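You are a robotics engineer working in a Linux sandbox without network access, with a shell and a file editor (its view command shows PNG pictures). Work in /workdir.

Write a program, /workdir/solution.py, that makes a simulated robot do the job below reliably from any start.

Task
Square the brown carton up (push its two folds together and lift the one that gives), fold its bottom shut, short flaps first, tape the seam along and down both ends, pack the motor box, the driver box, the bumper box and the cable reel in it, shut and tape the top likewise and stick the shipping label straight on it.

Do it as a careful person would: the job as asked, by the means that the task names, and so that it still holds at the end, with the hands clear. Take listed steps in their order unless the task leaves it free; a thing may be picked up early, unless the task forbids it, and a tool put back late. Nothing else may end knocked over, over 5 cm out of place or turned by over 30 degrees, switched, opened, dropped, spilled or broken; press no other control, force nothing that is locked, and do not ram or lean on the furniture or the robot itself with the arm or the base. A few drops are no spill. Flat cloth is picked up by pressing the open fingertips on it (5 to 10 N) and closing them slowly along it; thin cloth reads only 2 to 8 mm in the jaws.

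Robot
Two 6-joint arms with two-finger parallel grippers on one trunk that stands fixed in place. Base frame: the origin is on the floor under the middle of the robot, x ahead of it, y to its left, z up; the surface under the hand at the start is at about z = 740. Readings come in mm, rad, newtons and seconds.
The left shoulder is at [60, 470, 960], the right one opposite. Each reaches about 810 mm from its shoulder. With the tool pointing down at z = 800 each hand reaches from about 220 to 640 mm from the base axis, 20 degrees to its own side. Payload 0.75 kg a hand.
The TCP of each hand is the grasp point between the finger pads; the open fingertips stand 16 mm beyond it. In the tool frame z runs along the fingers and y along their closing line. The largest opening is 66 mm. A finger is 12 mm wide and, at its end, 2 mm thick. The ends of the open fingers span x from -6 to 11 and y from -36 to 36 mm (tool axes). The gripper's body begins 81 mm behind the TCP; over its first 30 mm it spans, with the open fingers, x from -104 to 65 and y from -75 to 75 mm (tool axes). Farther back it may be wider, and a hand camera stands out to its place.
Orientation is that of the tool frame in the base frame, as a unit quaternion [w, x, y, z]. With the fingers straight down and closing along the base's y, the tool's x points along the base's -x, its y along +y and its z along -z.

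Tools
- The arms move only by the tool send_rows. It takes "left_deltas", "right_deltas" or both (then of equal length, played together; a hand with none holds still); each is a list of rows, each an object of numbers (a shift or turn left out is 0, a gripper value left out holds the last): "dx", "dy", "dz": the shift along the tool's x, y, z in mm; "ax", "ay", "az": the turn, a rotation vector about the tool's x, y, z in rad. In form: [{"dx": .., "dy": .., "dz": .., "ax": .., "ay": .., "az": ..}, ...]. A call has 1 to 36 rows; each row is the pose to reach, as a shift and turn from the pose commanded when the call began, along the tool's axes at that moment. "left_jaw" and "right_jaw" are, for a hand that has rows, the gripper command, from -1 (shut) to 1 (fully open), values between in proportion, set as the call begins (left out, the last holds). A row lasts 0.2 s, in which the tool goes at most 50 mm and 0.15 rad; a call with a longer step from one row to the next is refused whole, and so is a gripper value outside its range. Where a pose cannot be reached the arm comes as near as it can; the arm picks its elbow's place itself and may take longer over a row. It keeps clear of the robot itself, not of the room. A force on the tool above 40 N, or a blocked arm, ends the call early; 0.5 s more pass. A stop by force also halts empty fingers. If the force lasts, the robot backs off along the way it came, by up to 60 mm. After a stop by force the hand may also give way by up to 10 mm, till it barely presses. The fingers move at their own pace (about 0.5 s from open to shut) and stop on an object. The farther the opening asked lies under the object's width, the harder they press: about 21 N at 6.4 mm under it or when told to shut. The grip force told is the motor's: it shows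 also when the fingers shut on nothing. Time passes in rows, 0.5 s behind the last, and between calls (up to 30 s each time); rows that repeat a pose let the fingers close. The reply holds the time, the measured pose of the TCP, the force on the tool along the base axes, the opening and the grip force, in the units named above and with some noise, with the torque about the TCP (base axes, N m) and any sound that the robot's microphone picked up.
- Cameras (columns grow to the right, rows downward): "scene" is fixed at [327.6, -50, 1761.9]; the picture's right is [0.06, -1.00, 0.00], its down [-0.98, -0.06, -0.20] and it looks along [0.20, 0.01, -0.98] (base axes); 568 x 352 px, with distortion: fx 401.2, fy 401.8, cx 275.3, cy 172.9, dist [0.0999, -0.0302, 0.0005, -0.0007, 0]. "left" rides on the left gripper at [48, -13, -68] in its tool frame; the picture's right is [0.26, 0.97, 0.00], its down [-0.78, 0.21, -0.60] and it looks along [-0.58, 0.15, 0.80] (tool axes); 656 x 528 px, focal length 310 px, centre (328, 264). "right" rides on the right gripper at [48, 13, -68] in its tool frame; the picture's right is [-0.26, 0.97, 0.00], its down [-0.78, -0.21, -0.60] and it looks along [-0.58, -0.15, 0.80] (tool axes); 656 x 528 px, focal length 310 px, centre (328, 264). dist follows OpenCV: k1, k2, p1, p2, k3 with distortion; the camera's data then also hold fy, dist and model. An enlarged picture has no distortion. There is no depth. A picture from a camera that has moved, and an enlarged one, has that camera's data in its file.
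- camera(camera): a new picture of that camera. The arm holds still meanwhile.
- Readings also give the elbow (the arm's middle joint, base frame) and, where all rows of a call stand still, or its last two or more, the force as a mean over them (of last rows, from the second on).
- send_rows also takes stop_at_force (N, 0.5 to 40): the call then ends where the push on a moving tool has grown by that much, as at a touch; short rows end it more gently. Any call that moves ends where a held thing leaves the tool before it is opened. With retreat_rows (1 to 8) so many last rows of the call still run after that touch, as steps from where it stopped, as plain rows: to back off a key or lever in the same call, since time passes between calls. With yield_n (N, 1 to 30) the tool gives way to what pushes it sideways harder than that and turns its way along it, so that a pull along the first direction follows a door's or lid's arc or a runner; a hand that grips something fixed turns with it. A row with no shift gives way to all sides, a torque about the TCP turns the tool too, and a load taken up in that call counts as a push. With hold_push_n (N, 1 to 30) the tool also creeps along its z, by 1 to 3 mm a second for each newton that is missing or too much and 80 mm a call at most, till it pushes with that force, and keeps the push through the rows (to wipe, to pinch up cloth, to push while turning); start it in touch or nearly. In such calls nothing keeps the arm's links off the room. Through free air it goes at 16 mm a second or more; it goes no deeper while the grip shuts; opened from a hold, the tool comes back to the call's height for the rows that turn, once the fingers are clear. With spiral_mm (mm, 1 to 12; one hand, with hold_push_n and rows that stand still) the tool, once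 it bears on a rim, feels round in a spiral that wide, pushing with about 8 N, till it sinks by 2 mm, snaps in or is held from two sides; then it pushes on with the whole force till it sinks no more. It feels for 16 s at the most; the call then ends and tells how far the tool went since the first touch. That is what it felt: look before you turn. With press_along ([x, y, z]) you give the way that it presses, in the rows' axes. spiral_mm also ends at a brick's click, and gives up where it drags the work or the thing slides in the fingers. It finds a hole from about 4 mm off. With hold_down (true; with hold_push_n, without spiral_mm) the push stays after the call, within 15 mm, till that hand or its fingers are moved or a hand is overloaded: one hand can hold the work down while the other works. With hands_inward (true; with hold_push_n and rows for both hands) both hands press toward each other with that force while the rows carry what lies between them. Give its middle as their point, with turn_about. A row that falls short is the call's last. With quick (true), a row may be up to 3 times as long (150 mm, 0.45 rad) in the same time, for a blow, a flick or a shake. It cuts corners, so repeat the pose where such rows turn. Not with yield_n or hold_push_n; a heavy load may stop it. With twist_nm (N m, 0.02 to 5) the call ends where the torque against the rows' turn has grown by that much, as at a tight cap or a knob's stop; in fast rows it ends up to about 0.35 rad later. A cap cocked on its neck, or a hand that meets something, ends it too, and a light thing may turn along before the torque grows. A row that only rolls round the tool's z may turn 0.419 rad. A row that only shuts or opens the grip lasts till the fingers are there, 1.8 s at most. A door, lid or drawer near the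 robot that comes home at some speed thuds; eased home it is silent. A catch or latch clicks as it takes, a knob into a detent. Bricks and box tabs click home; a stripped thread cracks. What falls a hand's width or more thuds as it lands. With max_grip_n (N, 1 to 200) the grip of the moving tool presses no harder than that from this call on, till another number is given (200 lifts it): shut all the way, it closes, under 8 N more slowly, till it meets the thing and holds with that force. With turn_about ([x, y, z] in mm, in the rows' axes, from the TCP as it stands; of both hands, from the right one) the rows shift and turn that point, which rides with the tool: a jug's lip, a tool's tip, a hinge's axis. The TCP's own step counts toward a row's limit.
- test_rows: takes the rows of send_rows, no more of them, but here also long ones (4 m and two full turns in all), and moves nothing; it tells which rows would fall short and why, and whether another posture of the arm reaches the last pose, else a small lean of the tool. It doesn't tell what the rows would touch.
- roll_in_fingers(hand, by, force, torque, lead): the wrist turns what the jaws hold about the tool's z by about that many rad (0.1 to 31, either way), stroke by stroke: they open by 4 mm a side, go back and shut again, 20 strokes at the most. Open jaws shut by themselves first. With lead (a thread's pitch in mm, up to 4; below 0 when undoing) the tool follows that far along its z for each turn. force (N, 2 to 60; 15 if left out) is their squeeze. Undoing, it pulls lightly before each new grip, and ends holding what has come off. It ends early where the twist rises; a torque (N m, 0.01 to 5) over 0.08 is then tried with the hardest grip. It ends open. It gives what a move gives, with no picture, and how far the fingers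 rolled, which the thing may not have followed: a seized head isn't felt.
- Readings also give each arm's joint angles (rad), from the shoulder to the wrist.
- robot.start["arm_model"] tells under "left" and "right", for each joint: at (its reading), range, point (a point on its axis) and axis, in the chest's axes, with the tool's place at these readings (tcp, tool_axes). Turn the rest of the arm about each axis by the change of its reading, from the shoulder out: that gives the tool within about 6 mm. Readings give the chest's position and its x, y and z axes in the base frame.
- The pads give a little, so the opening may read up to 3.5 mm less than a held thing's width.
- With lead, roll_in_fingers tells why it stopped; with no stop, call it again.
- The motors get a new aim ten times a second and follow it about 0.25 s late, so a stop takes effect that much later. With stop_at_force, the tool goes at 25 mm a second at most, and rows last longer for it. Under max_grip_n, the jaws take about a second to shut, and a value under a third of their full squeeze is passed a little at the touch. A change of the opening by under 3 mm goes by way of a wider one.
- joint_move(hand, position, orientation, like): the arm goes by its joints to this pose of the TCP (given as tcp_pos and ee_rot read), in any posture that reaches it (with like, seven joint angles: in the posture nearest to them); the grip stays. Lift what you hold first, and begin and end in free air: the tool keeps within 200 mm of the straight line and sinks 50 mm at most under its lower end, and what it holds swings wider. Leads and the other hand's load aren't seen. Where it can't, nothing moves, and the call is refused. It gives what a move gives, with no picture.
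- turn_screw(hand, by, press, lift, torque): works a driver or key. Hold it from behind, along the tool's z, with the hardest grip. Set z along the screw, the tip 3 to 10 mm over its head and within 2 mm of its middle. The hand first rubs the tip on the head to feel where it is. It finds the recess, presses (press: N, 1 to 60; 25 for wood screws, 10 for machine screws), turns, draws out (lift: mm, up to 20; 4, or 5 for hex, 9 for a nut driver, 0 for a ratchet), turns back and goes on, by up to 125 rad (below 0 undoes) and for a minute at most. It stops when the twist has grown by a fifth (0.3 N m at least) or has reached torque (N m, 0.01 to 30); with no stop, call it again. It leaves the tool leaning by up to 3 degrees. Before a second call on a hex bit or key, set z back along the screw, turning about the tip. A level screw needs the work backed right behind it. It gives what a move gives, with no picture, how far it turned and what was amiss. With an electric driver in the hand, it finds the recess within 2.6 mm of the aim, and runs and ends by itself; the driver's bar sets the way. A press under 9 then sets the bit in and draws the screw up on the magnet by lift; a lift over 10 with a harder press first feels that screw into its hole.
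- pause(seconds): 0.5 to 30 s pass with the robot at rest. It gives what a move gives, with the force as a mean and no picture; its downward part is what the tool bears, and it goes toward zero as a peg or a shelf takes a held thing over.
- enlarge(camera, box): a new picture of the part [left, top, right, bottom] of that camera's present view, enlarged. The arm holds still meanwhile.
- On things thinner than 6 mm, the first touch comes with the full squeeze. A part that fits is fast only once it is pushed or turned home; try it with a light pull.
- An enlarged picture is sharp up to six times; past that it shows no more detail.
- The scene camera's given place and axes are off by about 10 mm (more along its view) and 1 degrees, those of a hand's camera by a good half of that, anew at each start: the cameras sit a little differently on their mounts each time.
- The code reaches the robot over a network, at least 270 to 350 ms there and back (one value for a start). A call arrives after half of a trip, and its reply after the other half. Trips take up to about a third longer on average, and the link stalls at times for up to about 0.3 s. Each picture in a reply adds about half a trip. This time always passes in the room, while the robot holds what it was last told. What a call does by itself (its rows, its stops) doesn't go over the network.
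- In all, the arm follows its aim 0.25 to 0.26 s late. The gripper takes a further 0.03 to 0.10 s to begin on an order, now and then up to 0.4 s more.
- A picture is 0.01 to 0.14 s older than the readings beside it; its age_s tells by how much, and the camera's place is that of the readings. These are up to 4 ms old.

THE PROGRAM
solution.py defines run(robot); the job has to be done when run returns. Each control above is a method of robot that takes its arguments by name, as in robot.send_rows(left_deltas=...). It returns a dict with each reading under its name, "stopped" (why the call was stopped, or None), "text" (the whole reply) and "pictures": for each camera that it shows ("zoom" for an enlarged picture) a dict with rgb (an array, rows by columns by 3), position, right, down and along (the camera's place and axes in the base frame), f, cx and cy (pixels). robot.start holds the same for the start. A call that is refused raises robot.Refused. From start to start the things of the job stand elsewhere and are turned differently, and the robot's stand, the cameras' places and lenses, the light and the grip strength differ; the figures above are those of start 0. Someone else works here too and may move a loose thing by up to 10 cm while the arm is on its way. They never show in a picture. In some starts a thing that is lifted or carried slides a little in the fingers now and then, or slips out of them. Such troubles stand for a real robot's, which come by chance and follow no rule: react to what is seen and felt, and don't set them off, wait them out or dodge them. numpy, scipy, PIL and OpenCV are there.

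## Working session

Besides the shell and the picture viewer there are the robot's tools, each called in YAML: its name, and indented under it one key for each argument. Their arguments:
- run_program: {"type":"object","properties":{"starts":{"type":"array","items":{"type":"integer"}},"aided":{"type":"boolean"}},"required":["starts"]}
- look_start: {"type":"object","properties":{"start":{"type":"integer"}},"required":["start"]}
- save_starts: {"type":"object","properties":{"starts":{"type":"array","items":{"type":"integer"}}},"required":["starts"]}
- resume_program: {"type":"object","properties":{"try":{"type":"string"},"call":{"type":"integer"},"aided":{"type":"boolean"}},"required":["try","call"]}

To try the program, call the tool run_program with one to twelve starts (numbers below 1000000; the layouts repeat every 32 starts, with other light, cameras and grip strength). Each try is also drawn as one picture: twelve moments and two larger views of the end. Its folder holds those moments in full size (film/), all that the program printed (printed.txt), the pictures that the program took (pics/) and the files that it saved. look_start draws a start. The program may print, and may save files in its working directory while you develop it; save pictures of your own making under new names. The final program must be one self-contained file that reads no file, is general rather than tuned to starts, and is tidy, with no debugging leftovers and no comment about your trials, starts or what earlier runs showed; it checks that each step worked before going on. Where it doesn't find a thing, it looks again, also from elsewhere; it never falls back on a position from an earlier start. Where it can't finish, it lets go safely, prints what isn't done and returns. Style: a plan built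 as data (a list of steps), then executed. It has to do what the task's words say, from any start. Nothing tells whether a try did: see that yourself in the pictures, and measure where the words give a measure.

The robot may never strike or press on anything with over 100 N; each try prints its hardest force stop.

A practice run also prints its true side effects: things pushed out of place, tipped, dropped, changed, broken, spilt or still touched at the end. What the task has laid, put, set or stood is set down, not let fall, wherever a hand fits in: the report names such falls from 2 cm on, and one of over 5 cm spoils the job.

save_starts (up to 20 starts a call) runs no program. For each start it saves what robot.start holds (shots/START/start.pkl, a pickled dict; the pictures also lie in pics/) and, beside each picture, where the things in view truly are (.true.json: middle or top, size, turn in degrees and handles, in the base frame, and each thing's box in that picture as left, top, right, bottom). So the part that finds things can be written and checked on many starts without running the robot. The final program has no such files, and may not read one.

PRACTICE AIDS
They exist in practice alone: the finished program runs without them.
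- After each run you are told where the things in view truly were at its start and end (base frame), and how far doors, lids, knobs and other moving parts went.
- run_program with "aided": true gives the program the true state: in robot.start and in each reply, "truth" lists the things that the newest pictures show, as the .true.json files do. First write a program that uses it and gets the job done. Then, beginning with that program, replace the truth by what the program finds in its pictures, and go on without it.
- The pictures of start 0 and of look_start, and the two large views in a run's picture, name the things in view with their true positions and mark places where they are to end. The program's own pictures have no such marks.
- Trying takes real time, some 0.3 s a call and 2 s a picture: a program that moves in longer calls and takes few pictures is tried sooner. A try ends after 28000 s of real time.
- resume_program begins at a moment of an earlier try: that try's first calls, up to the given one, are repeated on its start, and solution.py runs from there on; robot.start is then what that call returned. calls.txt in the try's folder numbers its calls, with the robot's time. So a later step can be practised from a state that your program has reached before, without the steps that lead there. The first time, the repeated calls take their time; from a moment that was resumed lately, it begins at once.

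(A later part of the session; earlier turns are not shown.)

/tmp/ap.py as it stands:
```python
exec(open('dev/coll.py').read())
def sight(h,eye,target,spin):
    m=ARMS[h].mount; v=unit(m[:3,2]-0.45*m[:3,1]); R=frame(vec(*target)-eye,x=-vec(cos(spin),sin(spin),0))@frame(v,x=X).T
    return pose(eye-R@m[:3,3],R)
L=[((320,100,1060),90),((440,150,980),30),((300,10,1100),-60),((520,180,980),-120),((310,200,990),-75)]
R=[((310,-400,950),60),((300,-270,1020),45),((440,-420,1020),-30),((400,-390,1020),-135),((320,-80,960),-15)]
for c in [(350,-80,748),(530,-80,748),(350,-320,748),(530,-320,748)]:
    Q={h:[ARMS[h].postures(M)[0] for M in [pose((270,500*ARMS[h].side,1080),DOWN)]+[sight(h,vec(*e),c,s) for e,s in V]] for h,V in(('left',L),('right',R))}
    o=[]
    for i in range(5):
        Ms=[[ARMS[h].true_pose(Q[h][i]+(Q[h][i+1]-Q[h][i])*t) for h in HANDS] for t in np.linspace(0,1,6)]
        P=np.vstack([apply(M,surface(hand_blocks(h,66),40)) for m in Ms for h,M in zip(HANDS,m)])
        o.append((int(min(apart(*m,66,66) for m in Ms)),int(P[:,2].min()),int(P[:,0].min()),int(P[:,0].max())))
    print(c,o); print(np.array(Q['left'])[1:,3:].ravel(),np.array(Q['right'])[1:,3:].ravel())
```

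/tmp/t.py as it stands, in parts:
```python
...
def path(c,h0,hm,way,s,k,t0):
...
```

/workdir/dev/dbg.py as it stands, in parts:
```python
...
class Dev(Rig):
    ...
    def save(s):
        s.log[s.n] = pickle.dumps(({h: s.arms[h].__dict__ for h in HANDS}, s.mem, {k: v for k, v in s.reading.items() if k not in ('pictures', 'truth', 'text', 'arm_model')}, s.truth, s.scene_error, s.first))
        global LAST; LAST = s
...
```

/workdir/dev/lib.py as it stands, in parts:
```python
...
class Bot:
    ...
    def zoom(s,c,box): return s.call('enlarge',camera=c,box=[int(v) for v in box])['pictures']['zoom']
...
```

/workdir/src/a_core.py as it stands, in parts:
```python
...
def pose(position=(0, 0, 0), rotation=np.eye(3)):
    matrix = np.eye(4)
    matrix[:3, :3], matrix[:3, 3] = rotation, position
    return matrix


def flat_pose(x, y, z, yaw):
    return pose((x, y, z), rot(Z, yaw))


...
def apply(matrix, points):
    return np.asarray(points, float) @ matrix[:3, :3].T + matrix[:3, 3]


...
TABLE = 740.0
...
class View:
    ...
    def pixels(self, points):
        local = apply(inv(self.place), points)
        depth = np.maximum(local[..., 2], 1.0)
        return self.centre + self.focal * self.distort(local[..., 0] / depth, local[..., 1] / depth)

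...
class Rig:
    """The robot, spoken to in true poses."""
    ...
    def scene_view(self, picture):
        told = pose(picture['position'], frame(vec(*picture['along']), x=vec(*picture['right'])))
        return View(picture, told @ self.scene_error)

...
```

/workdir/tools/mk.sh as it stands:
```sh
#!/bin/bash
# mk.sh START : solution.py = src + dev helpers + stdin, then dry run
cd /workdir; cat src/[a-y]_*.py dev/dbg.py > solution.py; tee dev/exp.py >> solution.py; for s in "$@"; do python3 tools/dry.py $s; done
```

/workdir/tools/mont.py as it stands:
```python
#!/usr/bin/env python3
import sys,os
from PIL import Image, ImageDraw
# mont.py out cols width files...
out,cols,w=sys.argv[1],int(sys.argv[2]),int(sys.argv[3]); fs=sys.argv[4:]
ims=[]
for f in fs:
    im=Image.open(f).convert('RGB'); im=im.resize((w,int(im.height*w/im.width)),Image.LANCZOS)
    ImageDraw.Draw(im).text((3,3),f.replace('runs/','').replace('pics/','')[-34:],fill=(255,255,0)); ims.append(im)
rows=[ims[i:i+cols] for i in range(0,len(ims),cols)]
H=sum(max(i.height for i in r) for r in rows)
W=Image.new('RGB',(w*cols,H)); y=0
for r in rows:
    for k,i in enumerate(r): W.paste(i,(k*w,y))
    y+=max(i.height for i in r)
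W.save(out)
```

```bash
cd /workdir && sed -i 's/for c in \[.*/for c in [(440,-190,748)]:/; s/0.45\*m/0.35*m/; s/(300,10,1100)/(300,30,1090)/' /tmp/ap.py && python3 /tmp/ap.py; sed 's/0.45\*m/0.35*m/; s/(300,10,1100)/(300,30,1090)/; s/,c,\([lr]\)\[1\]/,(440,-190,748),\1[1]/g' dev/exp.py > /tmp/e.py; tools/mk.sh 1 3 6 7 8 11 14 18 21 < /tmp/e.py
```

```text
(440, -190, 748) [(355, 915, 205, 460), (243, 877, 239, 609), (234, 877, 253, 609), (312, 915, 239, 603), (112, 902, 239, 572)]
[ 1.8  0.4  0.6  1.3  1.3  0.   0.1  1.4 -0.   0.7  1.1 -2.1  0.8  0.6 -1.2] [ 0.8  0.7 -1.5 -0.1  1.  -0.1  0.8  1.6  0.   1.2  0.8  1.7 -0.3  1.4  1.3]
dry ok
dry ok
dry ok
dry ok
dry ok
dry ok
dry ok
dry ok
dry ok
```

run_program:
  starts: [0,3,6,7,8,9,11,18]
  aided: true

```text
start 0: the program ran to its end; ended at 7 s after 4 calls; force stops 0; side effects: none; picture: runs/051_start0/film.png
truly, at the start (base frame, mm): motor box middle [410.0, 20.0, 759.0], turned -157.0 degrees; brown carton inside top [489.0, -190.0, 818.0], turned -88.0 degrees; driver box middle [425.0, 108.0, 751.0], turned 159.0 degrees; bumper box middle [428.0, 198.0, 756.0], turned 180.0 degrees; cable reel middle [541.0, 239.0, 757.0], turned 179.0 degrees; shipping label middle [655.0, 112.0, 815.0], turned -118.0 degrees; brown carton left bottom flap middle [447.0, -156.0, 748.0], turned to 0.0 degrees (shut 90.0, open 0.0); brown carton front bottom flap middle [445.0, -191.0, 742.0], turned to 0.0 degrees (shut 90.0, open 0.0); brown carton left wall middle [530.0, -154.0, 748.0], turned to 2.0 degrees (shut 90.0, open 0.0); brown carton back bottom flap middle [449.0, -341.0, 751.0], turned to 0.0 degrees (shut 90.0, open 0.0); brown carton back wall middle [535.0, -339.0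, 751.0], turned to 178.0 degrees (shut 90.0, open 0.0); brown carton left top flap middle [612.0, -151.0, 748.0], turned to 0.0 degrees (shut 90.0, open 0.0); brown carton front top flap middle [617.0, -186.0, 742.0], turned to 0.0 degrees (shut 90.0, open 0.0); brown carton back top flap middle [622.0, -336.0, 751.0], turned to 0.0 degrees (shut 90.0, open 0.0); label feeder middle [678.0, 100.0, 777.0], turned -118.0 degrees; red tape gun middle [527.0, -537.0, 769.0], turned -3.0 degrees
truly, at the end (base frame, mm): motor box middle [410.0, 20.0, 759.0], turned -157.0 degrees; brown carton inside top [489.0, -190.0, 818.0], turned -88.0 degrees; driver box middle [425.0, 108.0, 751.0], turned 159.0 degrees; bumper box middle [428.0, 198.0, 756.0], turned 180.0 degrees; cable reel middle [541.0, 239.0, 757.0], turned 179.0 degrees; shipping label middle [655.0, 112.0, 815.0], turned -118.0 degrees; brown carton back bottom flap middle [449.0, -341.0, 751.0], turned to 0.0 degrees (shut 90.0, open 0.0); red tape gun middle [527.0, -537.0, 769.0], turned -3.0 degrees
truly, parts that move: brown carton left bottom flap turns from 90 (shut) to 0 (open) degrees: 0 at the start, 0 to 0 on the way, 0 at the end; brown carton front bottom flap turns from 90 (shut) to 0 (open) degrees: 0 at the start, 0 to 0 on the way, 0 at the end; brown carton left wall turns from 90 (shut) to 0 (open) degrees: 2 at the start, 2 to 2 on the way, 2 at the end; brown carton back bottom flap turns from 90 (shut) to 0 (open) degrees: 0 at the start, 0 to 0 on the way, 0 at the end; brown carton back wall turns from 90 (shut) to 0 (open) degrees: 178 at the start, 178 to 178 on the way, 178 at the end; brown carton left top flap turns from 90 (shut) to 0 (open) degrees: 0 at the start,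 0 to 0 on the way, 0 at the end; brown carton front top flap turns from 90 (shut) to 0 (open) degrees: 0 at the start, 0 to 0 on the way, 0 at the end; brown carton back top flap turns from 90 (shut) to 0 (open) degrees: 0 at the start, 0 to 0 on the way, 0 at the end

start 3: the program ran to its end; ended at 46 s after 28 calls; force stops 0; side effects: none; picture: runs/051_start3/film.png
truly, at the start (base frame, mm): brown carton middle [420.0, -75.0, 742.0], turned -90.0 degrees; motor box middle [325.0, 77.0, 759.0], turned 145.0 degrees; brown carton inside top [378.0, -75.0, 818.0], turned -90.0 degrees; driver box middle [357.0, 299.0, 751.0], turned 76.0 degrees; bumper box middle [463.0, 85.0, 756.0], turned -173.0 degrees; cable reel middle [446.0, 312.0, 757.0], turned -106.0 degrees; shipping label middle [550.0, 150.0, 815.0], turned -90.0 degrees; brown carton left bottom flap middle [338.0, -40.0, 748.0], turned to 0.0 degrees (shut 90.0, open 0.0); brown carton front bottom flap middle [334.0, -75.0, 742.0], turned to 0.0 degrees (shut 90.0, open 0.0); brown carton left wall middle [420.0, -40.0, 748.0], turned to 2.0 degrees (shut 90.0, open 0.0); brown carton back bottom flap middle [334.0, -225.0, 751.0], turned to 0.0 degrees (shut 90.0, open 0.0); label feeder middle [576.0, 150.0, 777.0], turned -90.0 degrees; brown carton back wall middle [420.0, -225.0, 751.0], turned to 178.0 degrees (shut 90.0, open 0.0); brown carton left top flap middle [502.0, -40.0, 748.0], turned to 0.0 degrees (shut 90.0, open 0.0); brown carton front top flap middle [506.0, -75.0, 742.0], turned to 0.0 degrees (shut 90.0, open 0.0); brown carton back top flap middle [506.0, -225.0, 751.0], turned to 0.0 degrees (shut 90.0, open 0.0)
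truly, at the end (base frame, mm): motor box middle [325.0, 77.0, 759.0], turned 145.0 degrees; brown carton inside top [378.0, -75.0, 818.0], turned -90.0 degrees; driver box middle [357.0, 299.0, 751.0], turned 76.0 degrees; bumper box middle [463.0, 85.0, 756.0], turned -173.0 degrees; cable reel middle [446.0, 312.0, 757.0], turned -106.0 degrees; shipping label middle [550.0, 150.0, 815.0], turned -90.0 degrees; red tape gun middle [454.0, -463.0, 769.0], turned 5.0 degrees; label feeder middle [576.0, 150.0, 777.0], turned -90.0 degrees; brown carton left wall middle [420.0, -40.0, 748.0], turned to 2.0 degrees (shut 90.0, open 0.0); brown carton left top flap middle [502.0, -40.0, 748.0], turned to 0.0 degrees (shut 90.0, open 0.0); brown carton right wall middle [420.0, -260.0, 744.0], turned to 2.0 degrees (shut 90.0, open 0.0); brown carton right top flap middle [502.0, -260.0, 744.0], turned to -0.0 degrees (shut 90.0, open 0.0); brown carton left bottom flap middle [338.0, -40.0, 748.0], turned to 0.0 degrees (shut 90.0, open 0.0); brown carton back wall middle [420.0, -225.0, 751.0], turned to 178.0 degrees (shut 90.0, open 0.0); brown carton front top flap middle [506.0, -75.0, 742.0], turned to 0.0 degrees (shut 90.0, open 0.0); brown carton back top flap middle [506.0, -225.0, 751.0], turned to 0.0 degrees (shut 90.0, open 0.0)
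truly, parts that move: brown carton left bottom flap turns from 90 (shut) to 0 (open) degrees: 0 at the start, 0 to 0 on the way, 0 at the end; brown carton front bottom flap turns from 90 (shut) to 0 (open) degrees: 0 at the start, 0 to 0 on the way, 0 at the end; brown carton left wall turns from 90 (shut) to 0 (open) degrees: 2 at the start, 2 to 2 on the way, 2 at the end; brown carton back bottom flap turns from 90 (shut) to 0 (open) degrees: 0 at the start, 0 to 0 on the way, 0 at the end; brown carton back wall turns from 90 (shut) to 0 (open) degrees: 178 at the start, 178 to 178 on the way, 178 at the end; brown carton left top flap turns from 90 (shut) to 0 (open) degrees: 0 at the start, 0 to 0 on the way, 0 at the end; brown carton front top flap turns from 90 (shut) to 0 (open) degrees: 0 at the start, 0 to 0 on the way, 0 at the end; brown carton back top flap turns from 90 (shut) to 0 (open) degrees: 0 at the start, 0 to 0 on the way, 0 at the end

start 6: the program ran to its end; ended at 49 s after 28 calls; force stops 0; side effects: none; picture: runs/051_start6/film.png
truly, at the start (base frame, mm): brown carton middle [392.0, -237.0, 742.0], turned -98.0 degrees; motor box middle [355.0, -3.0, 759.0], turned 9.0 degrees; brown carton inside top [350.0, -231.0, 818.0], turned -98.0 degrees; driver box middle [383.0, 123.0, 751.0], turned -131.0 degrees; bumper box middle [607.0, -77.0, 756.0], turned -29.0 degrees; cable reel middle [438.0, -67.0, 757.0], turned 155.0 degrees; shipping label middle [499.0, 78.0, 815.0], turned -87.0 degrees; label feeder middle [525.0, 79.0, 777.0], turned -87.0 degrees; brown carton back wall middle [372.0, -385.0, 751.0], turned to 178.0 degrees (shut 90.0, open 0.0); brown carton back bottom flap middle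 [287.0, -374.0, 751.0], turned to 0.0 degrees (shut 90.0, open 0.0); brown carton left wall middle [397.0, -202.0, 748.0], turned to 2.0 degrees (shut 90.0, open 0.0); brown carton front bottom flap middle [306.0, -225.0, 742.0], turned to 0.0 degrees (shut 90.0, open 0.0); brown carton left bottom flap middle [315.0, -191.0, 748.0], turned to 0.0 degrees (shut 90.0, open 0.0); brown carton back top flap middle [458.0, -397.0, 751.0], turned to 0.0 degrees (shut 90.0, open 0.0); brown carton front top flap middle [477.0, -248.0, 742.0], turned to 0.0 degrees (shut 90.0, open 0.0); brown carton left top flap middle [478.0, -213.0, 748.0], turned to 0.0 degrees (shut 90.0, open 0.0)
truly, at the end (base frame, mm): motor box middle [355.0, -3.0, 759.0], turned 9.0 degrees; brown carton inside top [350.0, -231.0, 818.0], turned -98.0 degrees; driver box middle [383.0, 123.0, 751.0], turned -131.0 degrees; bumper box middle [607.0, -77.0, 756.0], turned -29.0 degrees; cable reel middle [438.0, -67.0, 757.0], turned 155.0 degrees; shipping label middle [499.0, 78.0, 815.0], turned -87.0 degrees; red tape gun middle [360.0, -653.0, 769.0], turned 3.0 degrees; label feeder middle [525.0, 79.0, 777.0], turned -87.0 degrees; brown carton right wall middle [368.0, -420.0, 744.0], turned to 2.0 degrees (shut 90.0, open 0.0); brown carton right top flap middle [449.0, -431.0, 744.0], turned to -0.0 degrees (shut 90.0, open 0.0); brown carton back wall middle [372.0, -385.0, 751.0], turned to 178.0 degrees (shut 90.0, open 0.0); brown carton back top flap middle [458.0, -397.0, 751.0], turned to 0.0 degrees (shut 90.0, open 0.0); brown carton back bottom flap middle [287.0, -374.0, 751.0], turned to 0.0 degrees (shut 90.0, open 0.0); brown carton left wall middle [397.0, -202.0,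 748.0], turned to 2.0 degrees (shut 90.0, open 0.0); brown carton left bottom flap middle [315.0, -191.0, 748.0], turned to 0.0 degrees (shut 90.0, open 0.0); brown carton left top flap middle [478.0, -213.0, 748.0], turned to 0.0 degrees (shut 90.0, open 0.0)
truly, parts that move: brown carton back wall turns from 90 (shut) to 0 (open) degrees: 178 at the start, 178 to 178 on the way, 178 at the end; brown carton back bottom flap turns from 90 (shut) to 0 (open) degrees: 0 at the start, 0 to 0 on the way, 0 at the end; brown carton left wall turns from 90 (shut) to 0 (open) degrees: 2 at the start, 2 to 2 on the way, 2 at the end; brown carton front bottom flap turns from 90 (shut) to 0 (open) degrees: 0 at the start, 0 to 0 on the way, 0 at the end; brown carton left bottom flap turns from 90 (shut) to 0 (open) degrees: 0 at the start, 0 to 0 on the way, 0 at the end; brown carton back top flap turns from 90 (shut) to 0 (open) degrees: 0 at the start, 0 to 0 on the way, 0 at the end; brown carton front top flap turns from 90 (shut) to 0 (open) degrees: 0 at the start, 0 to 0 on the way, 0 at the end; brown carton left top flap turns from 90 (shut) to 0 (open) degrees: 0 at the start, 0 to 0 on the way, 0 at the end

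start 7: the program ran to its end; ended at 47 s after 28 calls; force stops 0; side effects: none; picture: runs/051_start7/film.png
truly, at the start (base frame, mm): brown carton middle [379.0, -99.0, 742.0], turned -52.0 degrees; motor box middle [317.0, 98.0, 759.0], turned -18.0 degrees; brown carton inside top [346.0, -125.0, 818.0], turned -52.0 degrees; driver box middle [366.0, 340.0, 751.0], turned -110.0 degrees; bumper box middle [490.0, 86.0, 756.0], turned 65.0 degrees; cable reel middle [452.0, 341.0, 757.0], turned 164.0 degrees; shipping label middle [593.0, 175.0, 815.0], turned -93.0 degrees; brown carton left wall middle [357.0, -71.0, 748.0], turned to 2.0 degrees (shut 90.0, open 0.0); brown carton left bottom flap middle [292.0, -122.0, 748.0], turned to 0.0 degrees (shut 90.0, open 0.0); brown carton front bottom flap middle [311.0, -152.0, 742.0], turned to 0.0 degrees (shut 90.0, open 0.0); brown carton left top flap middle [422.0, -20.0, 748.0], turned to 0.0 degrees (shut 90.0, open 0.0); brown carton front top flap middle [447.0, -46.0, 742.0], turned to 0.0 degrees (shut 90.0, open 0.0); brown carton back wall middle [472.0, -217.0, 751.0], turned to 178.0 degrees (shut 90.0, open 0.0); brown carton back bottom flap middle [404.0, -270.0, 751.0], turned to 0.0 degrees (shut 90.0, open 0.0); brown carton back top flap middle [539.0, -164.0, 751.0], turned to 0.0 degrees (shut 90.0, open 0.0); label feeder middle [619.0, 174.0, 777.0], turned -93.0 degrees
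truly, at the end (base frame, mm): brown carton middle [379.0, -99.0, 742.0], turned -52.0 degrees; motor box middle [317.0, 98.0, 759.0], turned -18.0 degrees; brown carton inside top [346.0, -125.0, 818.0], turned -52.0 degrees; driver box middle [366.0, 340.0, 751.0], turned -110.0 degrees; bumper box middle [490.0, 86.0, 756.0], turned 65.0 degrees; cable reel middle [452.0, 341.0, 757.0], turned 164.0 degrees; shipping label middle [593.0, 175.0, 815.0], turned -93.0 degrees; red tape gun middle [422.0, -507.0, 769.0], turned 13.0 degrees; label feeder middle [619.0, 174.0, 777.0], turned -93.0 degrees; brown carton left top flap middle [422.0, -20.0, 748.0], turned to 0.0 degrees (shut 90.0, open 0.0); brown carton right bottom flap middle [428.0, -295.0, 744.0], turned to -0.0 degrees (shut 90.0, open 0.0); brown carton front top flap middle [447.0, -46.0, 742.0], turned to 0.0 degrees (shut 90.0, open 0.0); brown carton back bottom flap middle [404.0, -270.0, 751.0], turned to 0.0 degrees (shut 90.0, open 0.0); brown carton right wall middle [493.0, -245.0, 744.0], turned to 2.0 degrees (shut 90.0, open 0.0); brown carton left wall middle [357.0, -71.0, 748.0], turned to 2.0 degrees (shut 90.0, open 0.0); brown carton back wall middle [472.0, -217.0, 751.0], turned to 178.0 degrees (shut 90.0, open 0.0)
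truly, parts that move: brown carton left wall turns from 90 (shut) to 0 (open) degrees: 2 at the start, 2 to 2 on the way, 2 at the end; brown carton left bottom flap turns from 90 (shut) to 0 (open) degrees: 0 at the start, 0 to 0 on the way, 0 at the end; brown carton front bottom flap turns from 90 (shut) to 0 (open) degrees: 0 at the start, 0 to 0 on the way, 0 at the end; brown carton left top flap turns from 90 (shut) to 0 (open) degrees: 0 at the start, 0 to 0 on the way, 0 at the end; brown carton front top flap turns from 90 (shut) to 0 (open) degrees: 0 at the start, 0 to 0 on the way, 0 at the end; brown carton back wall turns from 90 (shut) to 0 (open) degrees: 178 at the start, 178 to 178 on the way, 178 at the end; brown carton back bottom flap turns from 90 (shut) to 0 (open) degrees: 0 at the start, 0 to 0 on the way, 0 at the end; brown carton back top flap turns from 90 (shut) to 0 (open) degrees: 0 at the start, 0 to 0 on the way, 0 at the end

start 8: the program ran to its end; ended at 50 s after 28 calls; force stops 0; side effects: none; picture: runs/051_start8/film.png
truly, at the start (base frame, mm): brown carton middle [491.0, -119.0, 742.0], turned -122.0 degrees; motor box middle [452.0, 314.0, 759.0], turned 30.0 degrees; brown carton inside top [455.0, -96.0, 818.0], turned -122.0 degrees; driver box middle [400.0, 147.0, 751.0], turned -37.0 degrees; bumper box middle [491.0, 192.0, 756.0], turned 97.0 degrees; cable reel middle [627.0, 237.0, 757.0], turned 167.0 degrees; shipping label middle [572.0, 118.0, 815.0], turned -88.0 degrees; brown carton front bottom flap middle [418.0, -73.0, 742.0], turned to 0.0 degrees (shut 90.0, open 0.0); brown carton back bottom flap middle [338.0, -200.0, 751.0], turned to 0.0 degrees (shut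 90.0, open 0.0); brown carton left bottom flap middle [440.0, -45.0, 748.0], turned to 0.0 degrees (shut 90.0, open 0.0); brown carton back wall middle [411.0, -246.0, 751.0], turned to 178.0 degrees (shut 90.0, open 0.0); brown carton left wall middle [509.0, -89.0, 748.0], turned to 2.0 degrees (shut 90.0, open 0.0); label feeder middle [598.0, 119.0, 777.0], turned -88.0 degrees; brown carton front top flap middle [564.0, -164.0, 742.0], turned to 0.0 degrees (shut 90.0, open 0.0); brown carton left top flap middle [579.0, -133.0, 748.0], turned to 0.0 degrees (shut 90.0, open 0.0); brown carton back top flap middle [484.0, -292.0, 751.0], turned to 0.0 degrees (shut 90.0, open 0.0)
truly, at the end (base frame, mm): motor box middle [452.0, 314.0, 759.0], turned 30.0 degrees; brown carton inside top [455.0, -96.0, 818.0], turned -122.0 degrees; driver box middle [400.0, 147.0, 751.0], turned -37.0 degrees; bumper box middle [491.0, 192.0, 756.0], turned 97.0 degrees; cable reel middle [627.0, 237.0, 757.0], turned 167.0 degrees; shipping label middle [572.0, 118.0, 815.0], turned -88.0 degrees; red tape gun middle [511.0, -405.0, 769.0], turned 11.0 degrees; label feeder middle [598.0, 119.0, 777.0], turned -88.0 degrees; brown carton back top flap middle [484.0, -292.0, 751.0], turned to 0.0 degrees (shut 90.0, open 0.0); brown carton left bottom flap middle [440.0, -45.0, 748.0], turned to 0.0 degrees (shut 90.0, open 0.0); brown carton back wall middle [411.0, -246.0, 751.0], turned to 178.0 degrees (shut 90.0, open 0.0); brown carton front bottom flap middle [418.0, -73.0, 742.0], turned to 0.0 degrees (shut 90.0, open 0.0); brown carton left wall middle [509.0, -89.0, 748.0], turned to 2.0 degrees (shut 90.0, open 0.0); brown carton front top flap middle [564.0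, -164.0, 742.0], turned to 0.0 degrees (shut 90.0, open 0.0); brown carton back bottom flap middle [338.0, -200.0, 751.0], turned to 0.0 degrees (shut 90.0, open 0.0); brown carton left top flap middle [579.0, -133.0, 748.0], turned to 0.0 degrees (shut 90.0, open 0.0)
truly, parts that move: brown carton front bottom flap turns from 90 (shut) to 0 (open) degrees: 0 at the start, 0 to 0 on the way, 0 at the end; brown carton back bottom flap turns from 90 (shut) to 0 (open) degrees: 0 at the start, 0 to 0 on the way, 0 at the end; brown carton left bottom flap turns from 90 (shut) to 0 (open) degrees: 0 at the start, 0 to 0 on the way, 0 at the end; brown carton back wall turns from 90 (shut) to 0 (open) degrees: 178 at the start, 178 to 178 on the way, 178 at the end; brown carton left wall turns from 90 (shut) to 0 (open) degrees: 2 at the start, 2 to 2 on the way, 2 at the end; brown carton front top flap turns from 90 (shut) to 0 (open) degrees: 0 at the start, 0 to 0 on the way, 0 at the end; brown carton left top flap turns from 90 (shut) to 0 (open) degrees: 0 at the start, 0 to 0 on the way, 0 at the end; brown carton back top flap turns from 90 (shut) to 0 (open) degrees: 0 at the start, 0 to 0 on the way, 0 at the end

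start 9: the program ran to its end; ended at 7 s after 4 calls; force stops 0; side effects: none; picture: runs/051_start9/film.png
truly, at the start (base frame, mm): motor box middle [350.0, 224.0, 759.0], turned 94.0 degrees; brown carton inside top [489.0, -142.0, 818.0], turned -109.0 degrees; driver box middle [342.0, 88.0, 751.0], turned -38.0 degrees; bumper box middle [367.0, -35.0, 756.0], turned -123.0 degrees; cable reel middle [477.0, 55.0, 757.0], turned -6.0 degrees; shipping label middle [567.0, 125.0, 815.0], turned -93.0 degrees; brown carton back bottom flap middle [399.0, -270.0, 751.0], turned to 0.0 degrees (shut 90.0, open 0.0); brown carton back wall middle [480.0, -298.0, 751.0], turned to 178.0 degrees (shut 90.0, open 0.0); brown carton front bottom flap middle [448.0, -128.0, 742.0], turned to 0.0 degrees (shut 90.0, open 0.0); brown carton back top flap middle [562.0, -326.0, 751.0], turned to 0.0 degrees (shut 90.0, open 0.0); brown carton left bottom flap middle [463.0, -96.0, 748.0], turned to 0.0 degrees (shut 90.0, open 0.0); brown carton left wall middle [541.0, -123.0, 748.0], turned to 2.0 degrees (shut 90.0, open 0.0); brown carton front top flap middle [611.0, -184.0, 742.0], turned to 0.0 degrees (shut 90.0, open 0.0); brown carton left top flap middle [619.0, -150.0, 748.0], turned to 0.0 degrees (shut 90.0, open 0.0); label feeder middle [593.0, 123.0, 777.0], turned -93.0 degrees; red tape gun middle [487.0, -523.0, 769.0], turned 6.0 degrees
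truly, at the end (base frame, mm): motor box middle [350.0, 224.0, 759.0], turned 94.0 degrees; brown carton inside top [489.0, -142.0, 818.0], turned -109.0 degrees; driver box middle [342.0, 88.0, 751.0], turned -38.0 degrees; bumper box middle [367.0, -35.0, 756.0], turned -123.0 degrees; cable reel middle [477.0, 55.0, 757.0], turned -6.0 degrees; shipping label middle [567.0, 125.0, 815.0], turned -93.0 degrees; red tape gun middle [487.0, -523.0, 769.0], turned 6.0 degrees; brown carton right bottom flap middle [391.0, -304.0, 744.0], turned to -0.0 degrees (shut 90.0, open 0.0); brown carton back bottom flap middle [399.0, -270.0, 751.0], turned to 0.0 degrees (shut 90.0, open 0.0); brown carton right wall middle [469.0, -331.0, 744.0], turned to 2.0 degrees (shut 90.0, open 0.0); brown carton back wall middle [480.0, -298.0, 751.0], turned to 178.0 degrees (shut 90.0, open 0.0)
truly, parts that move: brown carton back bottom flap turns from 90 (shut) to 0 (open) degrees: 0 at the start, 0 to 0 on the way, 0 at the end; brown carton back wall turns from 90 (shut) to 0 (open) degrees: 178 at the start, 178 to 178 on the way, 178 at the end; brown carton front bottom flap turns from 90 (shut) to 0 (open) degrees: 0 at the start, 0 to 0 on the way, 0 at the end; brown carton back top flap turns from 90 (shut) to 0 (open) degrees: 0 at the start, 0 to 0 on the way, 0 at the end; brown carton left bottom flap turns from 90 (shut) to 0 (open) degrees: 0 at the start, 0 to 0 on the way, 0 at the end; brown carton left wall turns from 90 (shut) to 0 (open) degrees: 2 at the start, 2 to 2 on the way, 2 at the end; brown carton front top flap turns from 90 (shut) to 0 (open) degrees: 0 at the start, 0 to 0 on the way, 0 at the end; brown carton left top flap turns from 90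 (shut) to 0 (open) degrees: 0 at the start, 0 to 0 on the way, 0 at the end

start 11: the program ran to its end; ended at 48 s after 28 calls; force stops 0; side effects: none; picture: runs/051_start11/film.png
truly, at the start (base frame, mm): brown carton middle [425.0, -65.0, 742.0], turned -60.0 degrees; motor box middle [305.0, 196.0, 759.0], turned -43.0 degrees; brown carton inside top [388.0, -86.0, 818.0], turned -60.0 degrees; driver box middle [467.0, 248.0, 751.0], turned -47.0 degrees; bumper box middle [317.0, 107.0, 756.0], turned 173.0 degrees; cable reel middle [596.0, 25.0, 757.0], turned 38.0 degrees; shipping label middle [581.0, 142.0, 815.0], turned -93.0 degrees; brown carton left bottom flap middle [336.0, -75.0, 748.0], turned to 0.0 degrees (shut 90.0, open 0.0); brown carton front bottom flap middle [350.0, -108.0, 742.0], turned to 0.0 degrees (shut 90.0, open 0.0); brown carton left wall middle [407.0, -34.0, 748.0], turned to 2.0 degrees (shut 90.0, open 0.0); brown carton back bottom flap middle [425.0, -238.0, 751.0], turned to 0.0 degrees (shut 90.0, open 0.0); brown carton back wall middle [500.0, -195.0, 751.0], turned to 178.0 degrees (shut 90.0, open 0.0); brown carton left top flap middle [479.0, 7.0, 748.0], turned to 0.0 degrees (shut 90.0, open 0.0); brown carton front top flap middle [500.0, -22.0, 742.0], turned to 0.0 degrees (shut 90.0, open 0.0); brown carton back top flap middle [574.0, -151.0, 751.0], turned to 0.0 degrees (shut 90.0, open 0.0); label feeder middle [607.0, 141.0, 777.0], turned -93.0 degrees
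truly, at the end (base frame, mm): motor box middle [305.0, 196.0, 759.0], turned -43.0 degrees; brown carton inside top [388.0, -86.0, 818.0], turned -60.0 degrees; driver box middle [467.0, 248.0, 751.0], turned -47.0 degrees; bumper box middle [317.0, 107.0, 756.0], turned 173.0 degrees; cable reel middle [596.0, 25.0, 757.0], turned 38.0 degrees; shipping label middle [581.0, 142.0, 815.0], turned -93.0 degrees; red tape gun middle [431.0, -458.0, 769.0], turned -9.0 degrees; label feeder middle [607.0, 141.0, 777.0], turned -93.0 degrees; brown carton left top flap middle [479.0, 7.0, 748.0], turned to 0.0 degrees (shut 90.0, open 0.0); brown carton front top flap middle [500.0, -22.0, 742.0], turned to 0.0 degrees (shut 90.0, open 0.0); brown carton right bottom flap middle [446.0, -266.0, 744.0], turned to -0.0 degrees (shut 90.0, open 0.0); brown carton left wall middle [407.0, -34.0, 748.0], turned to 2.0 degrees (shut 90.0, open 0.0); brown carton back bottom flap middle [425.0, -238.0, 751.0], turned to 0.0 degrees (shut 90.0, open 0.0); brown carton right wall middle [517.0, -225.0, 744.0], turned to 2.0 degrees (shut 90.0, open 0.0); brown carton back wall middle [500.0, -195.0, 751.0], turned to 178.0 degrees (shut 90.0, open 0.0); brown carton left bottom flap middle [336.0, -75.0, 748.0], turned to 0.0 degrees (shut 90.0, open 0.0)
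truly, parts that move: brown carton left bottom flap turns from 90 (shut) to 0 (open) degrees: 0 at the start, 0 to 0 on the way, 0 at the end; brown carton front bottom flap turns from 90 (shut) to 0 (open) degrees: 0 at the start, 0 to 0 on the way, 0 at the end; brown carton left wall turns from 90 (shut) to 0 (open) degrees: 2 at the start, 2 to 2 on the way, 2 at the end; brown carton back bottom flap turns from 90 (shut) to 0 (open) degrees: 0 at the start, 0 to 0 on the way, 0 at the end; brown carton back wall turns from 90 (shut) to 0 (open) degrees: 178 at the start, 178 to 178 on the way, 178 at the end; brown carton left top flap turns from 90 (shut) to 0 (open) degrees: 0 at the start, 0 to 0 on the way, 0 at the end; brown carton front top flap turns from 90 (shut) to 0 (open) degrees: 0 at the start, 0 to 0 on the way, 0 at the end; brown carton back top flap turns from 90 (shut) to 0 (open) degrees: 0 at the start, 0 to 0 on the way, 0 at the end

start 18: the program ran to its end; ended at 46 s after 28 calls; force stops 0; side effects: none; picture: runs/051_start18/film.png
truly, at the start (base frame, mm): brown carton middle [355.0, -120.0, 742.0], turned -87.0 degrees; motor box middle [412.0, 231.0, 759.0], turned 98.0 degrees; brown carton inside top [313.0, -123.0, 818.0], turned -87.0 degrees; driver box middle [322.0, 254.0, 751.0], turned 73.0 degrees; bumper box middle [315.0, 65.0, 756.0], turned -49.0 degrees; cable reel middle [457.0, 355.0, 757.0], turned 58.0 degrees; shipping label middle [562.0, 135.0, 815.0], turned -87.0 degrees; brown carton left wall middle [353.0, -85.0, 748.0], turned to 2.0 degrees (shut 90.0, open 0.0); brown carton left top flap middle [436.0, -81.0, 748.0], turned to 0.0 degrees (shut 90.0, open 0.0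); brown carton front top flap middle [441.0, -115.0, 742.0], turned to 0.0 degrees (shut 90.0, open 0.0); brown carton left bottom flap middle [271.0, -90.0, 748.0], turned to 0.0 degrees (shut 90.0, open 0.0); brown carton back wall middle [364.0, -270.0, 751.0], turned to 178.0 degrees (shut 90.0, open 0.0); brown carton back top flap middle [450.0, -265.0, 751.0], turned to 0.0 degrees (shut 90.0, open 0.0); brown carton front bottom flap middle [269.0, -125.0, 742.0], turned to 0.0 degrees (shut 90.0, open 0.0); brown carton back bottom flap middle [278.0, -275.0, 751.0], turned to 0.0 degrees (shut 90.0, open 0.0); leaflet middle [691.0, -188.0, 873.0], turned -93.0 degrees
truly, at the end (base frame, mm): motor box middle [412.0, 231.0, 759.0], turned 98.0 degrees; brown carton inside top [313.0, -123.0, 818.0], turned -87.0 degrees; driver box middle [322.0, 254.0, 751.0], turned 73.0 degrees; bumper box middle [315.0, 65.0, 756.0], turned -49.0 degrees; cable reel middle [457.0, 355.0, 757.0], turned 58.0 degrees; shipping label middle [562.0, 135.0, 815.0], turned -87.0 degrees; red tape gun middle [436.0, -512.0, 769.0], turned 7.0 degrees; label feeder middle [588.0, 137.0, 777.0], turned -87.0 degrees; brown carton right top flap middle [448.0, -300.0, 744.0], turned to -0.0 degrees (shut 90.0, open 0.0); brown carton left top flap middle [436.0, -81.0, 748.0], turned to 0.0 degrees (shut 90.0, open 0.0); brown carton back top flap middle [450.0, -265.0, 751.0], turned to 0.0 degrees (shut 90.0, open 0.0); brown carton left wall middle [353.0, -85.0, 748.0], turned to 2.0 degrees (shut 90.0, open 0.0); brown carton back wall middle [364.0, -270.0, 751.0], turned to 178.0 degrees (shut 90.0, open 0.0); brown carton front top flap middle [441.0, -115.0, 742.0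], turned to 0.0 degrees (shut 90.0, open 0.0); brown carton back bottom flap middle [278.0, -275.0, 751.0], turned to 0.0 degrees (shut 90.0, open 0.0); brown carton left bottom flap middle [271.0, -90.0, 748.0], turned to 0.0 degrees (shut 90.0, open 0.0)
truly, parts that move: brown carton left wall turns from 90 (shut) to 0 (open) degrees: 2 at the start, 2 to 2 on the way, 2 at the end; brown carton left top flap turns from 90 (shut) to 0 (open) degrees: 0 at the start, 0 to 0 on the way, 0 at the end; brown carton front top flap turns from 90 (shut) to 0 (open) degrees: 0 at the start, 0 to 0 on the way, 0 at the end; brown carton left bottom flap turns from 90 (shut) to 0 (open) degrees: 0 at the start, 0 to 0 on the way, 0 at the end; brown carton back wall turns from 90 (shut) to 0 (open) degrees: 178 at the start, 178 to 178 on the way, 178 at the end; brown carton back top flap turns from 90 (shut) to 0 (open) degrees: 0 at the start, 0 to 0 on the way, 0 at the end; brown carton front bottom flap turns from 90 (shut) to 0 (open) degrees: 0 at the start, 0 to 0 on the way, 0 at the end; brown carton back bottom flap turns from 90 (shut) to 0 (open) degrees: 0 at the start, 0 to 0 on the way, 0 at the end
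```

```bash
cd /workdir; tools/mont.py v/a.png 5 390 $(ls runs/051_start7/pics/*.png | grep -v /000_) runs/051_start{6,8}/pics/00[1-9]_scene.png; python3 -c "
import pickle; S=pickle.load(open('runs/051_start7/shots.pkl','rb')); print(len(S)); print(S[0]['picture']); print(S[1]['picture']); print(S[6]['picture']); print(S[6]['reading'])
"; ls runs/051_start7/pics/*.png | wc -l; python3 -c "
from PIL import Image; import glob
print({Image.open(f).size for f in glob.glob('runs/051_start7/pics/*zoom.png')})"
```

```text
18
{'position': array([ 164. ,  -95.5, 1798.9]), 'right': array([ 0.6577, -0.7533,  0.    ]), 'down': array([-0.7291, -0.6366, -0.2514]), 'along': array([ 0.1894,  0.1654, -0.9679]), 'f': 453.4, 'cx': 275.3, 'cy': 172.9, 'fy': 454.1, 'dist': array([ 0.0999, -0.0302,  0.0005, -0.0007,  0.    ]), 'model': 'radial', 'age_s': 0.097}
{'position': array([ 164. ,  -95.5, 1798.9]), 'right': array([ 0.6577, -0.7533,  0.    ]), 'down': array([-0.7291, -0.6366, -0.2514]), 'along': array([ 0.1894,  0.1654, -0.9679]), 'f': 817.1, 'cx': 119.9, 'cy': 89.5, 'age_s': 0.052}
{'position': array([ 309.2, -399.1,  949.4]), 'right': array([-0.7558,  0.6334,  0.1661]), 'down': array([0.3472, 0.1725, 0.9217]), 'along': array([ 0.5552,  0.7543, -0.3504]), 'f': 309.8, 'cx': 328.0, 'cy': 264.0, 'age_s': 0.031}
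{'stopped': None, 'time': 14.4, 'left_tcp_pos': [340.3, 67.3, 983.0], 'left_ee_rot': [-0.202, -0.557, 0.652, -0.473], 'left_ft_force': [-0.4, 0.3, 1.6], 'left_ft_torque': [0.06, -0.07, -0.01], 'left_width': 66.1, 'left_gripper_force': 0.1, 'left_joint angles': [0.801, 0.084, 0.0, 2.119, 1.784, 0.417, 0.646], 'left_elbow': [118.9, 409.0, 1254.1], 'right_tcp_pos': [355.7, -336.9, 919.3], 'right_ee_rot': [0.242, -0.493, 0.82, 0.161], 'right_ft_force': [1.0, -0.8, 2.5], 'right_ft_torque': [0.01, 0.08, 0.05], 'right_width': 66.1, 'right_gripper_force': 0.1, 'right_joint angles': [0.131, -0.161, 0.0, 2.377, 0.768, 0.737, -1.485], 'right_elbow': [71.0, -468.9, 1265.8], "left joints allow a turn about the tool's z of": [3.665, -2.443], "right joints allow a turn about the tool's z of": [4.538, -1.571], 'chest position': [-0.1, 0.1, 960.1], 'chest axes': [[1.0, 0.0, 0.0], [0.0, 1.0, 0.0], [0.0, 0.0, 1.0]]}
21
{(568, 351)}
```

View /workdir/v/a.png

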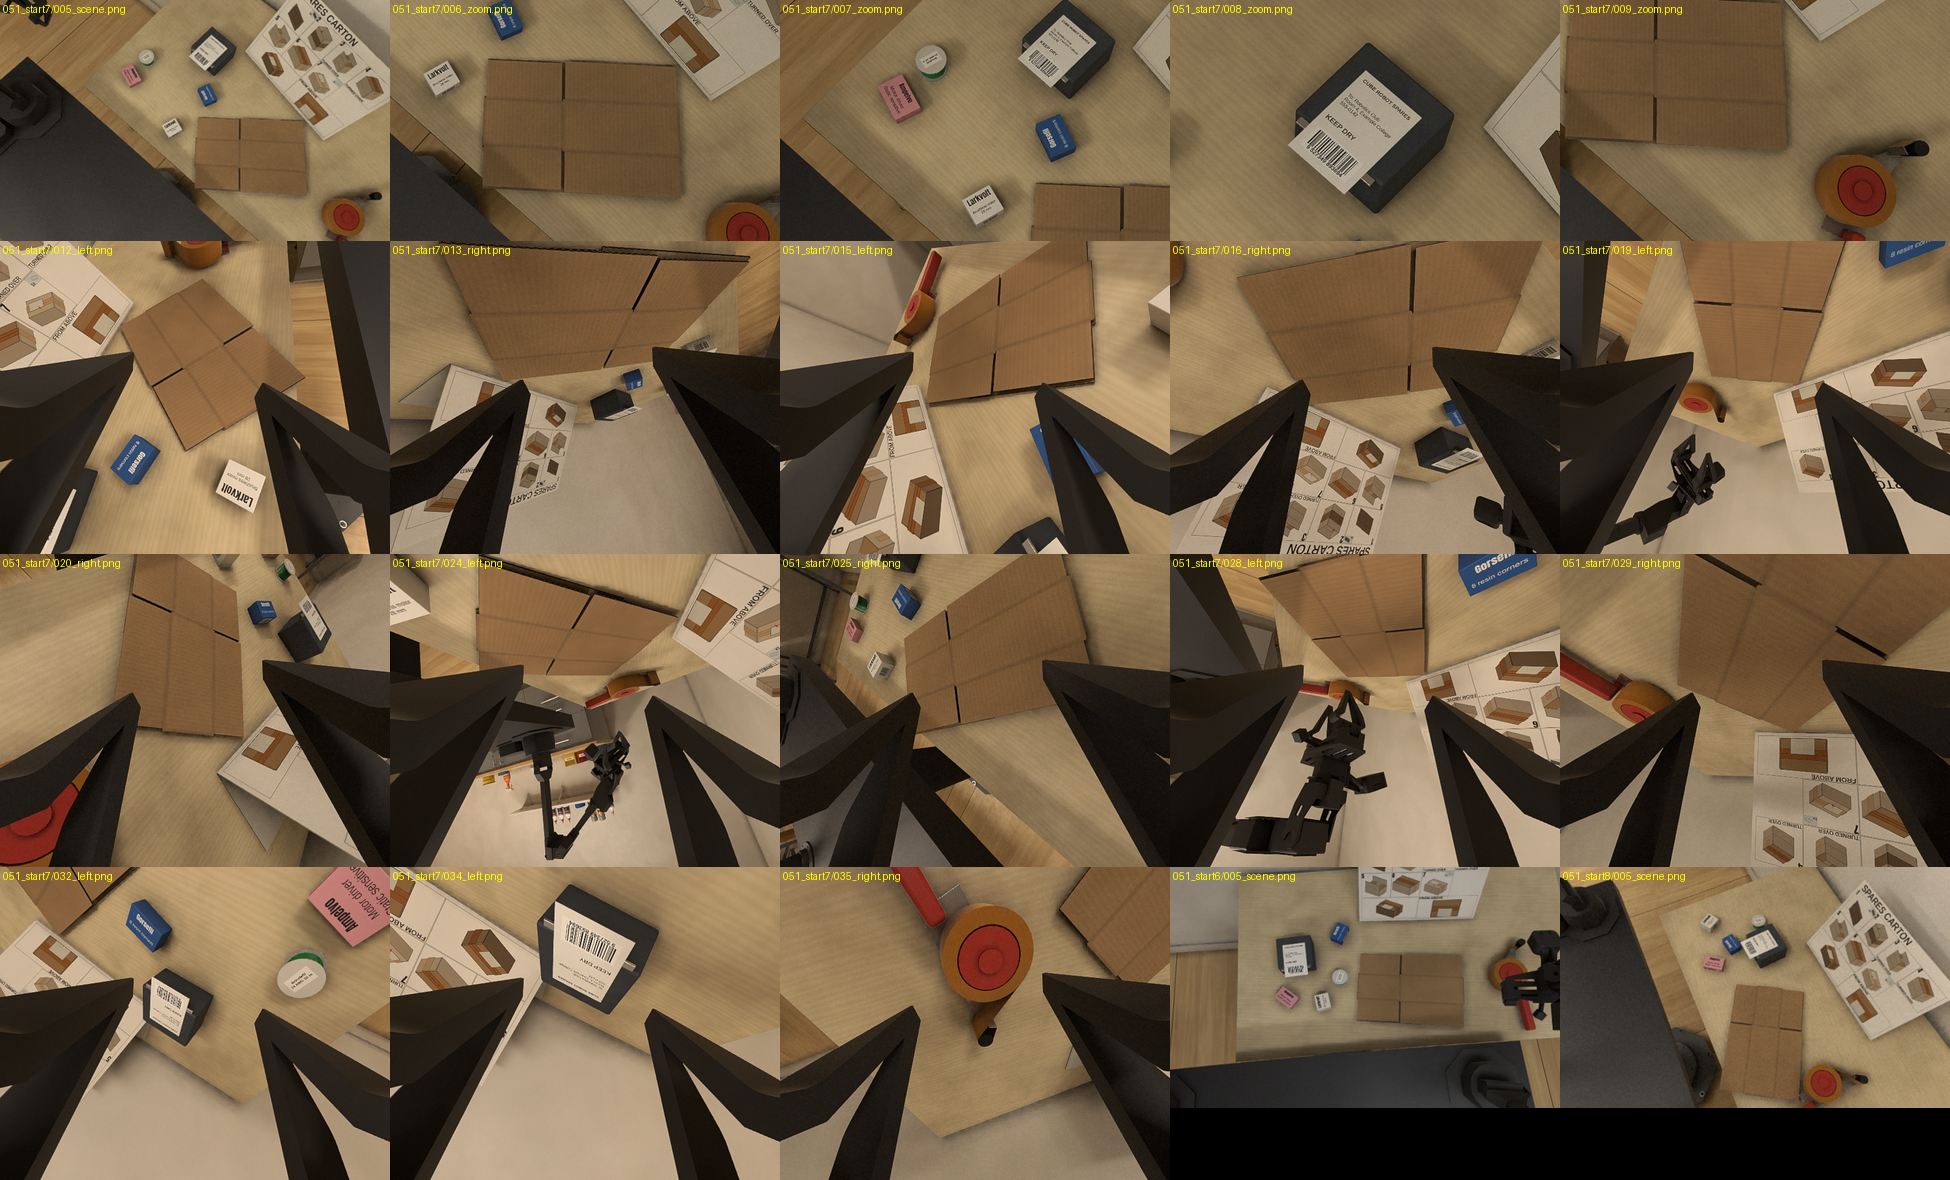

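```bash
cd /workdir && cat > dev/off.py <<'E'
# offline helpers: exec(open('dev/off.py').read())
import os; os.environ['OMP_NUM_THREADS'] = os.environ['OPENBLAS_NUM_THREADS'] = '1'
import glob, pickle, json, time, sys
from PIL import Image
for _f in sorted(glob.glob('/workdir/src/[a-y]_*.py')): exec(compile(open(_f).read(), _f, 'exec'))
np.set_printoptions(precision=1, suppress=True, linewidth=200)
def things(s):
    T = {}
    for c in ('scene', 'left', 'right'):
        for t in json.load(open(f'/workdir/shots/{s}/pics/000_{c}.true.json'))['things']: T[t['name']] = t
    return T
def start(s): return pickle.load(open(f'/workdir/shots/{s}/start.pkl', 'rb'))
class Stub:
    def __init__(s, st): s.start = st
def shots(run):
    S = pickle.load(open(f'/workdir/runs/{run}/shots.pkl', 'rb'))
    F = sorted((f for f in glob.glob(f'/workdir/runs/{run}/pics/*.png') if '/000_' not in f), key=lambda f: int(os.path.basename(f).split('_')[0]))[-len(S):]
    for s, f in zip(S, F): s['picture']['rgb'] = np.array(Image.open(f).convert('RGB')); s['file'] = f
    return S
def sheet(ims, cols, w, out='/workdir/v/a.png'):
    ims = [np.dstack([np.uint8(np.clip(i, 0, 1) * 255)] * 3) if i.ndim == 2 else i for i in ims]
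    ims = [cv2.resize(i, (w, i.shape[0] * w // i.shape[1]), interpolation=cv2.INTER_AREA) for i in ims]
    rows = [ims[i:i + cols] for i in range(0, len(ims), cols)]
    W = np.zeros((sum(max(len(i) for i in r) for r in rows), w * cols, 3), np.uint8); y = 0
    for r in rows:
        for k, i in enumerate(r): W[y:y + len(i), k * w:k * w + w] = i
        y += max(len(i) for i in r)
    Image.fromarray(W).save(out)
def true_flat(T):
    t = T['brown carton inside']; return flat_pose(*t['top'][:2], TABLE, t['yaw'] + 90) @ pose((42, 0, 0))
E
cat > /tmp/col.py <<'E'
exec(open('dev/off.py').read())
from collections import defaultdict
D=defaultdict(list); ims=[]
for s in range(32):
    st=start(s); r=Rig(Stub(st)); v=r.scene_view(st['pictures']['scene']); T=things(s)
    L=np.log(cv2.GaussianBlur(v.rgb.astype(np.float32),(0,0),.8)+4); F=np.dstack([L[...,0]-L[...,1],L[...,2]-L[...,1],L[...,1]])
    def at(P):
        u=np.int32(np.round(v.pixels(P))).reshape(-1,2); u=u[(u>=0).all(1)&(u<(568,352)).all(1)]; return F[u[:,1],u[:,0]]
    g=np.stack(np.meshgrid(np.arange(330,720,8),np.arange(-560,300,8),[740]),-1).reshape(-1,3); f=at(g)
    f=f[f[:,2]>np.percentile(f[:,2],45)]; t=np.median(f,0); D['table_abs'].append(t)
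    f=f[np.abs((f-t)/(.05,.08,.3)).max(1)<1]; D['table_sd'].append(f.std(0))
    sq=np.stack(np.meshgrid(np.linspace(-1,1,9),np.linspace(-1,1,9),[0]),-1).reshape(-1,3)
    def add(n,P):
        f=at(P)-t; f=f[f[:,2]>(-1.0 if n not in('bumper box','hub','roll','feeder') else -9)]
        if len(f)>40: D[n].append(np.median(f,0))
    add('carton',apply(true_flat(T),sq*(100,160,0)+(0,-75,10)))
    for n in('motor box','driver box','bumper box','cable reel','shipping label'):
        if n in T and 'box' in T[n]:
            b=[t for t in json.load(open(f'shots/{s}/pics/000_scene.true.json'))['things'] if t['name']==n]
            if b:
                b=b[0]['box']; w,h=b[2]-b[0],b[3]-b[1]; f=(F[b[1]+h//4:b[3]-h//4,b[0]+w//4:b[2]-w//4]-t).reshape(-1,3); D[n].append(np.median(f,0))
    if 'red tape gun' in T:
        G=flat_pose(*T['red tape gun']['centre'],T['red tape gun']['yaw'])@pose((36.5,9.5,0)); add('hub',apply(G,sq*8+(0,0,29)))
    G=np.stack(np.meshgrid(np.arange(950,100,-4),np.arange(550,-850,-4),[740],indexing='ij'),-1)[:,:,0]
    O=cv2.remap(F-t.astype(np.float32),v.pixels(G).astype(np.float32),None,cv2.INTER_LINEAR,borderValue=(-9,-9,-9))
    ims.append(np.uint8(np.clip(128+O*(700,400,150),0,255))[...,[0,2,1]])
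np.set_printoptions(precision=2)
for n,a in D.items(): a=np.array(a); print(n,len(a),np.median(a,0),np.percentile(a,8,0),np.percentile(a,92,0))
sheet(ims[:20],5,350)
E
python3 /tmp/col.py
```

```text
Traceback (most recent call last):
  File "/tmp/col.py", line 21, in <module>
    b=b[0]['box']; w,h=b[2]-b[0],b[3]-b[1]; f=(F[b[1]+h//4:b[3]-h//4,b[0]+w//4:b[2]-w//4]-t).reshape(-1,3); D[n].append(np.median(f,0))
      ~~~~^^^^^^^
KeyError: 'box'
```

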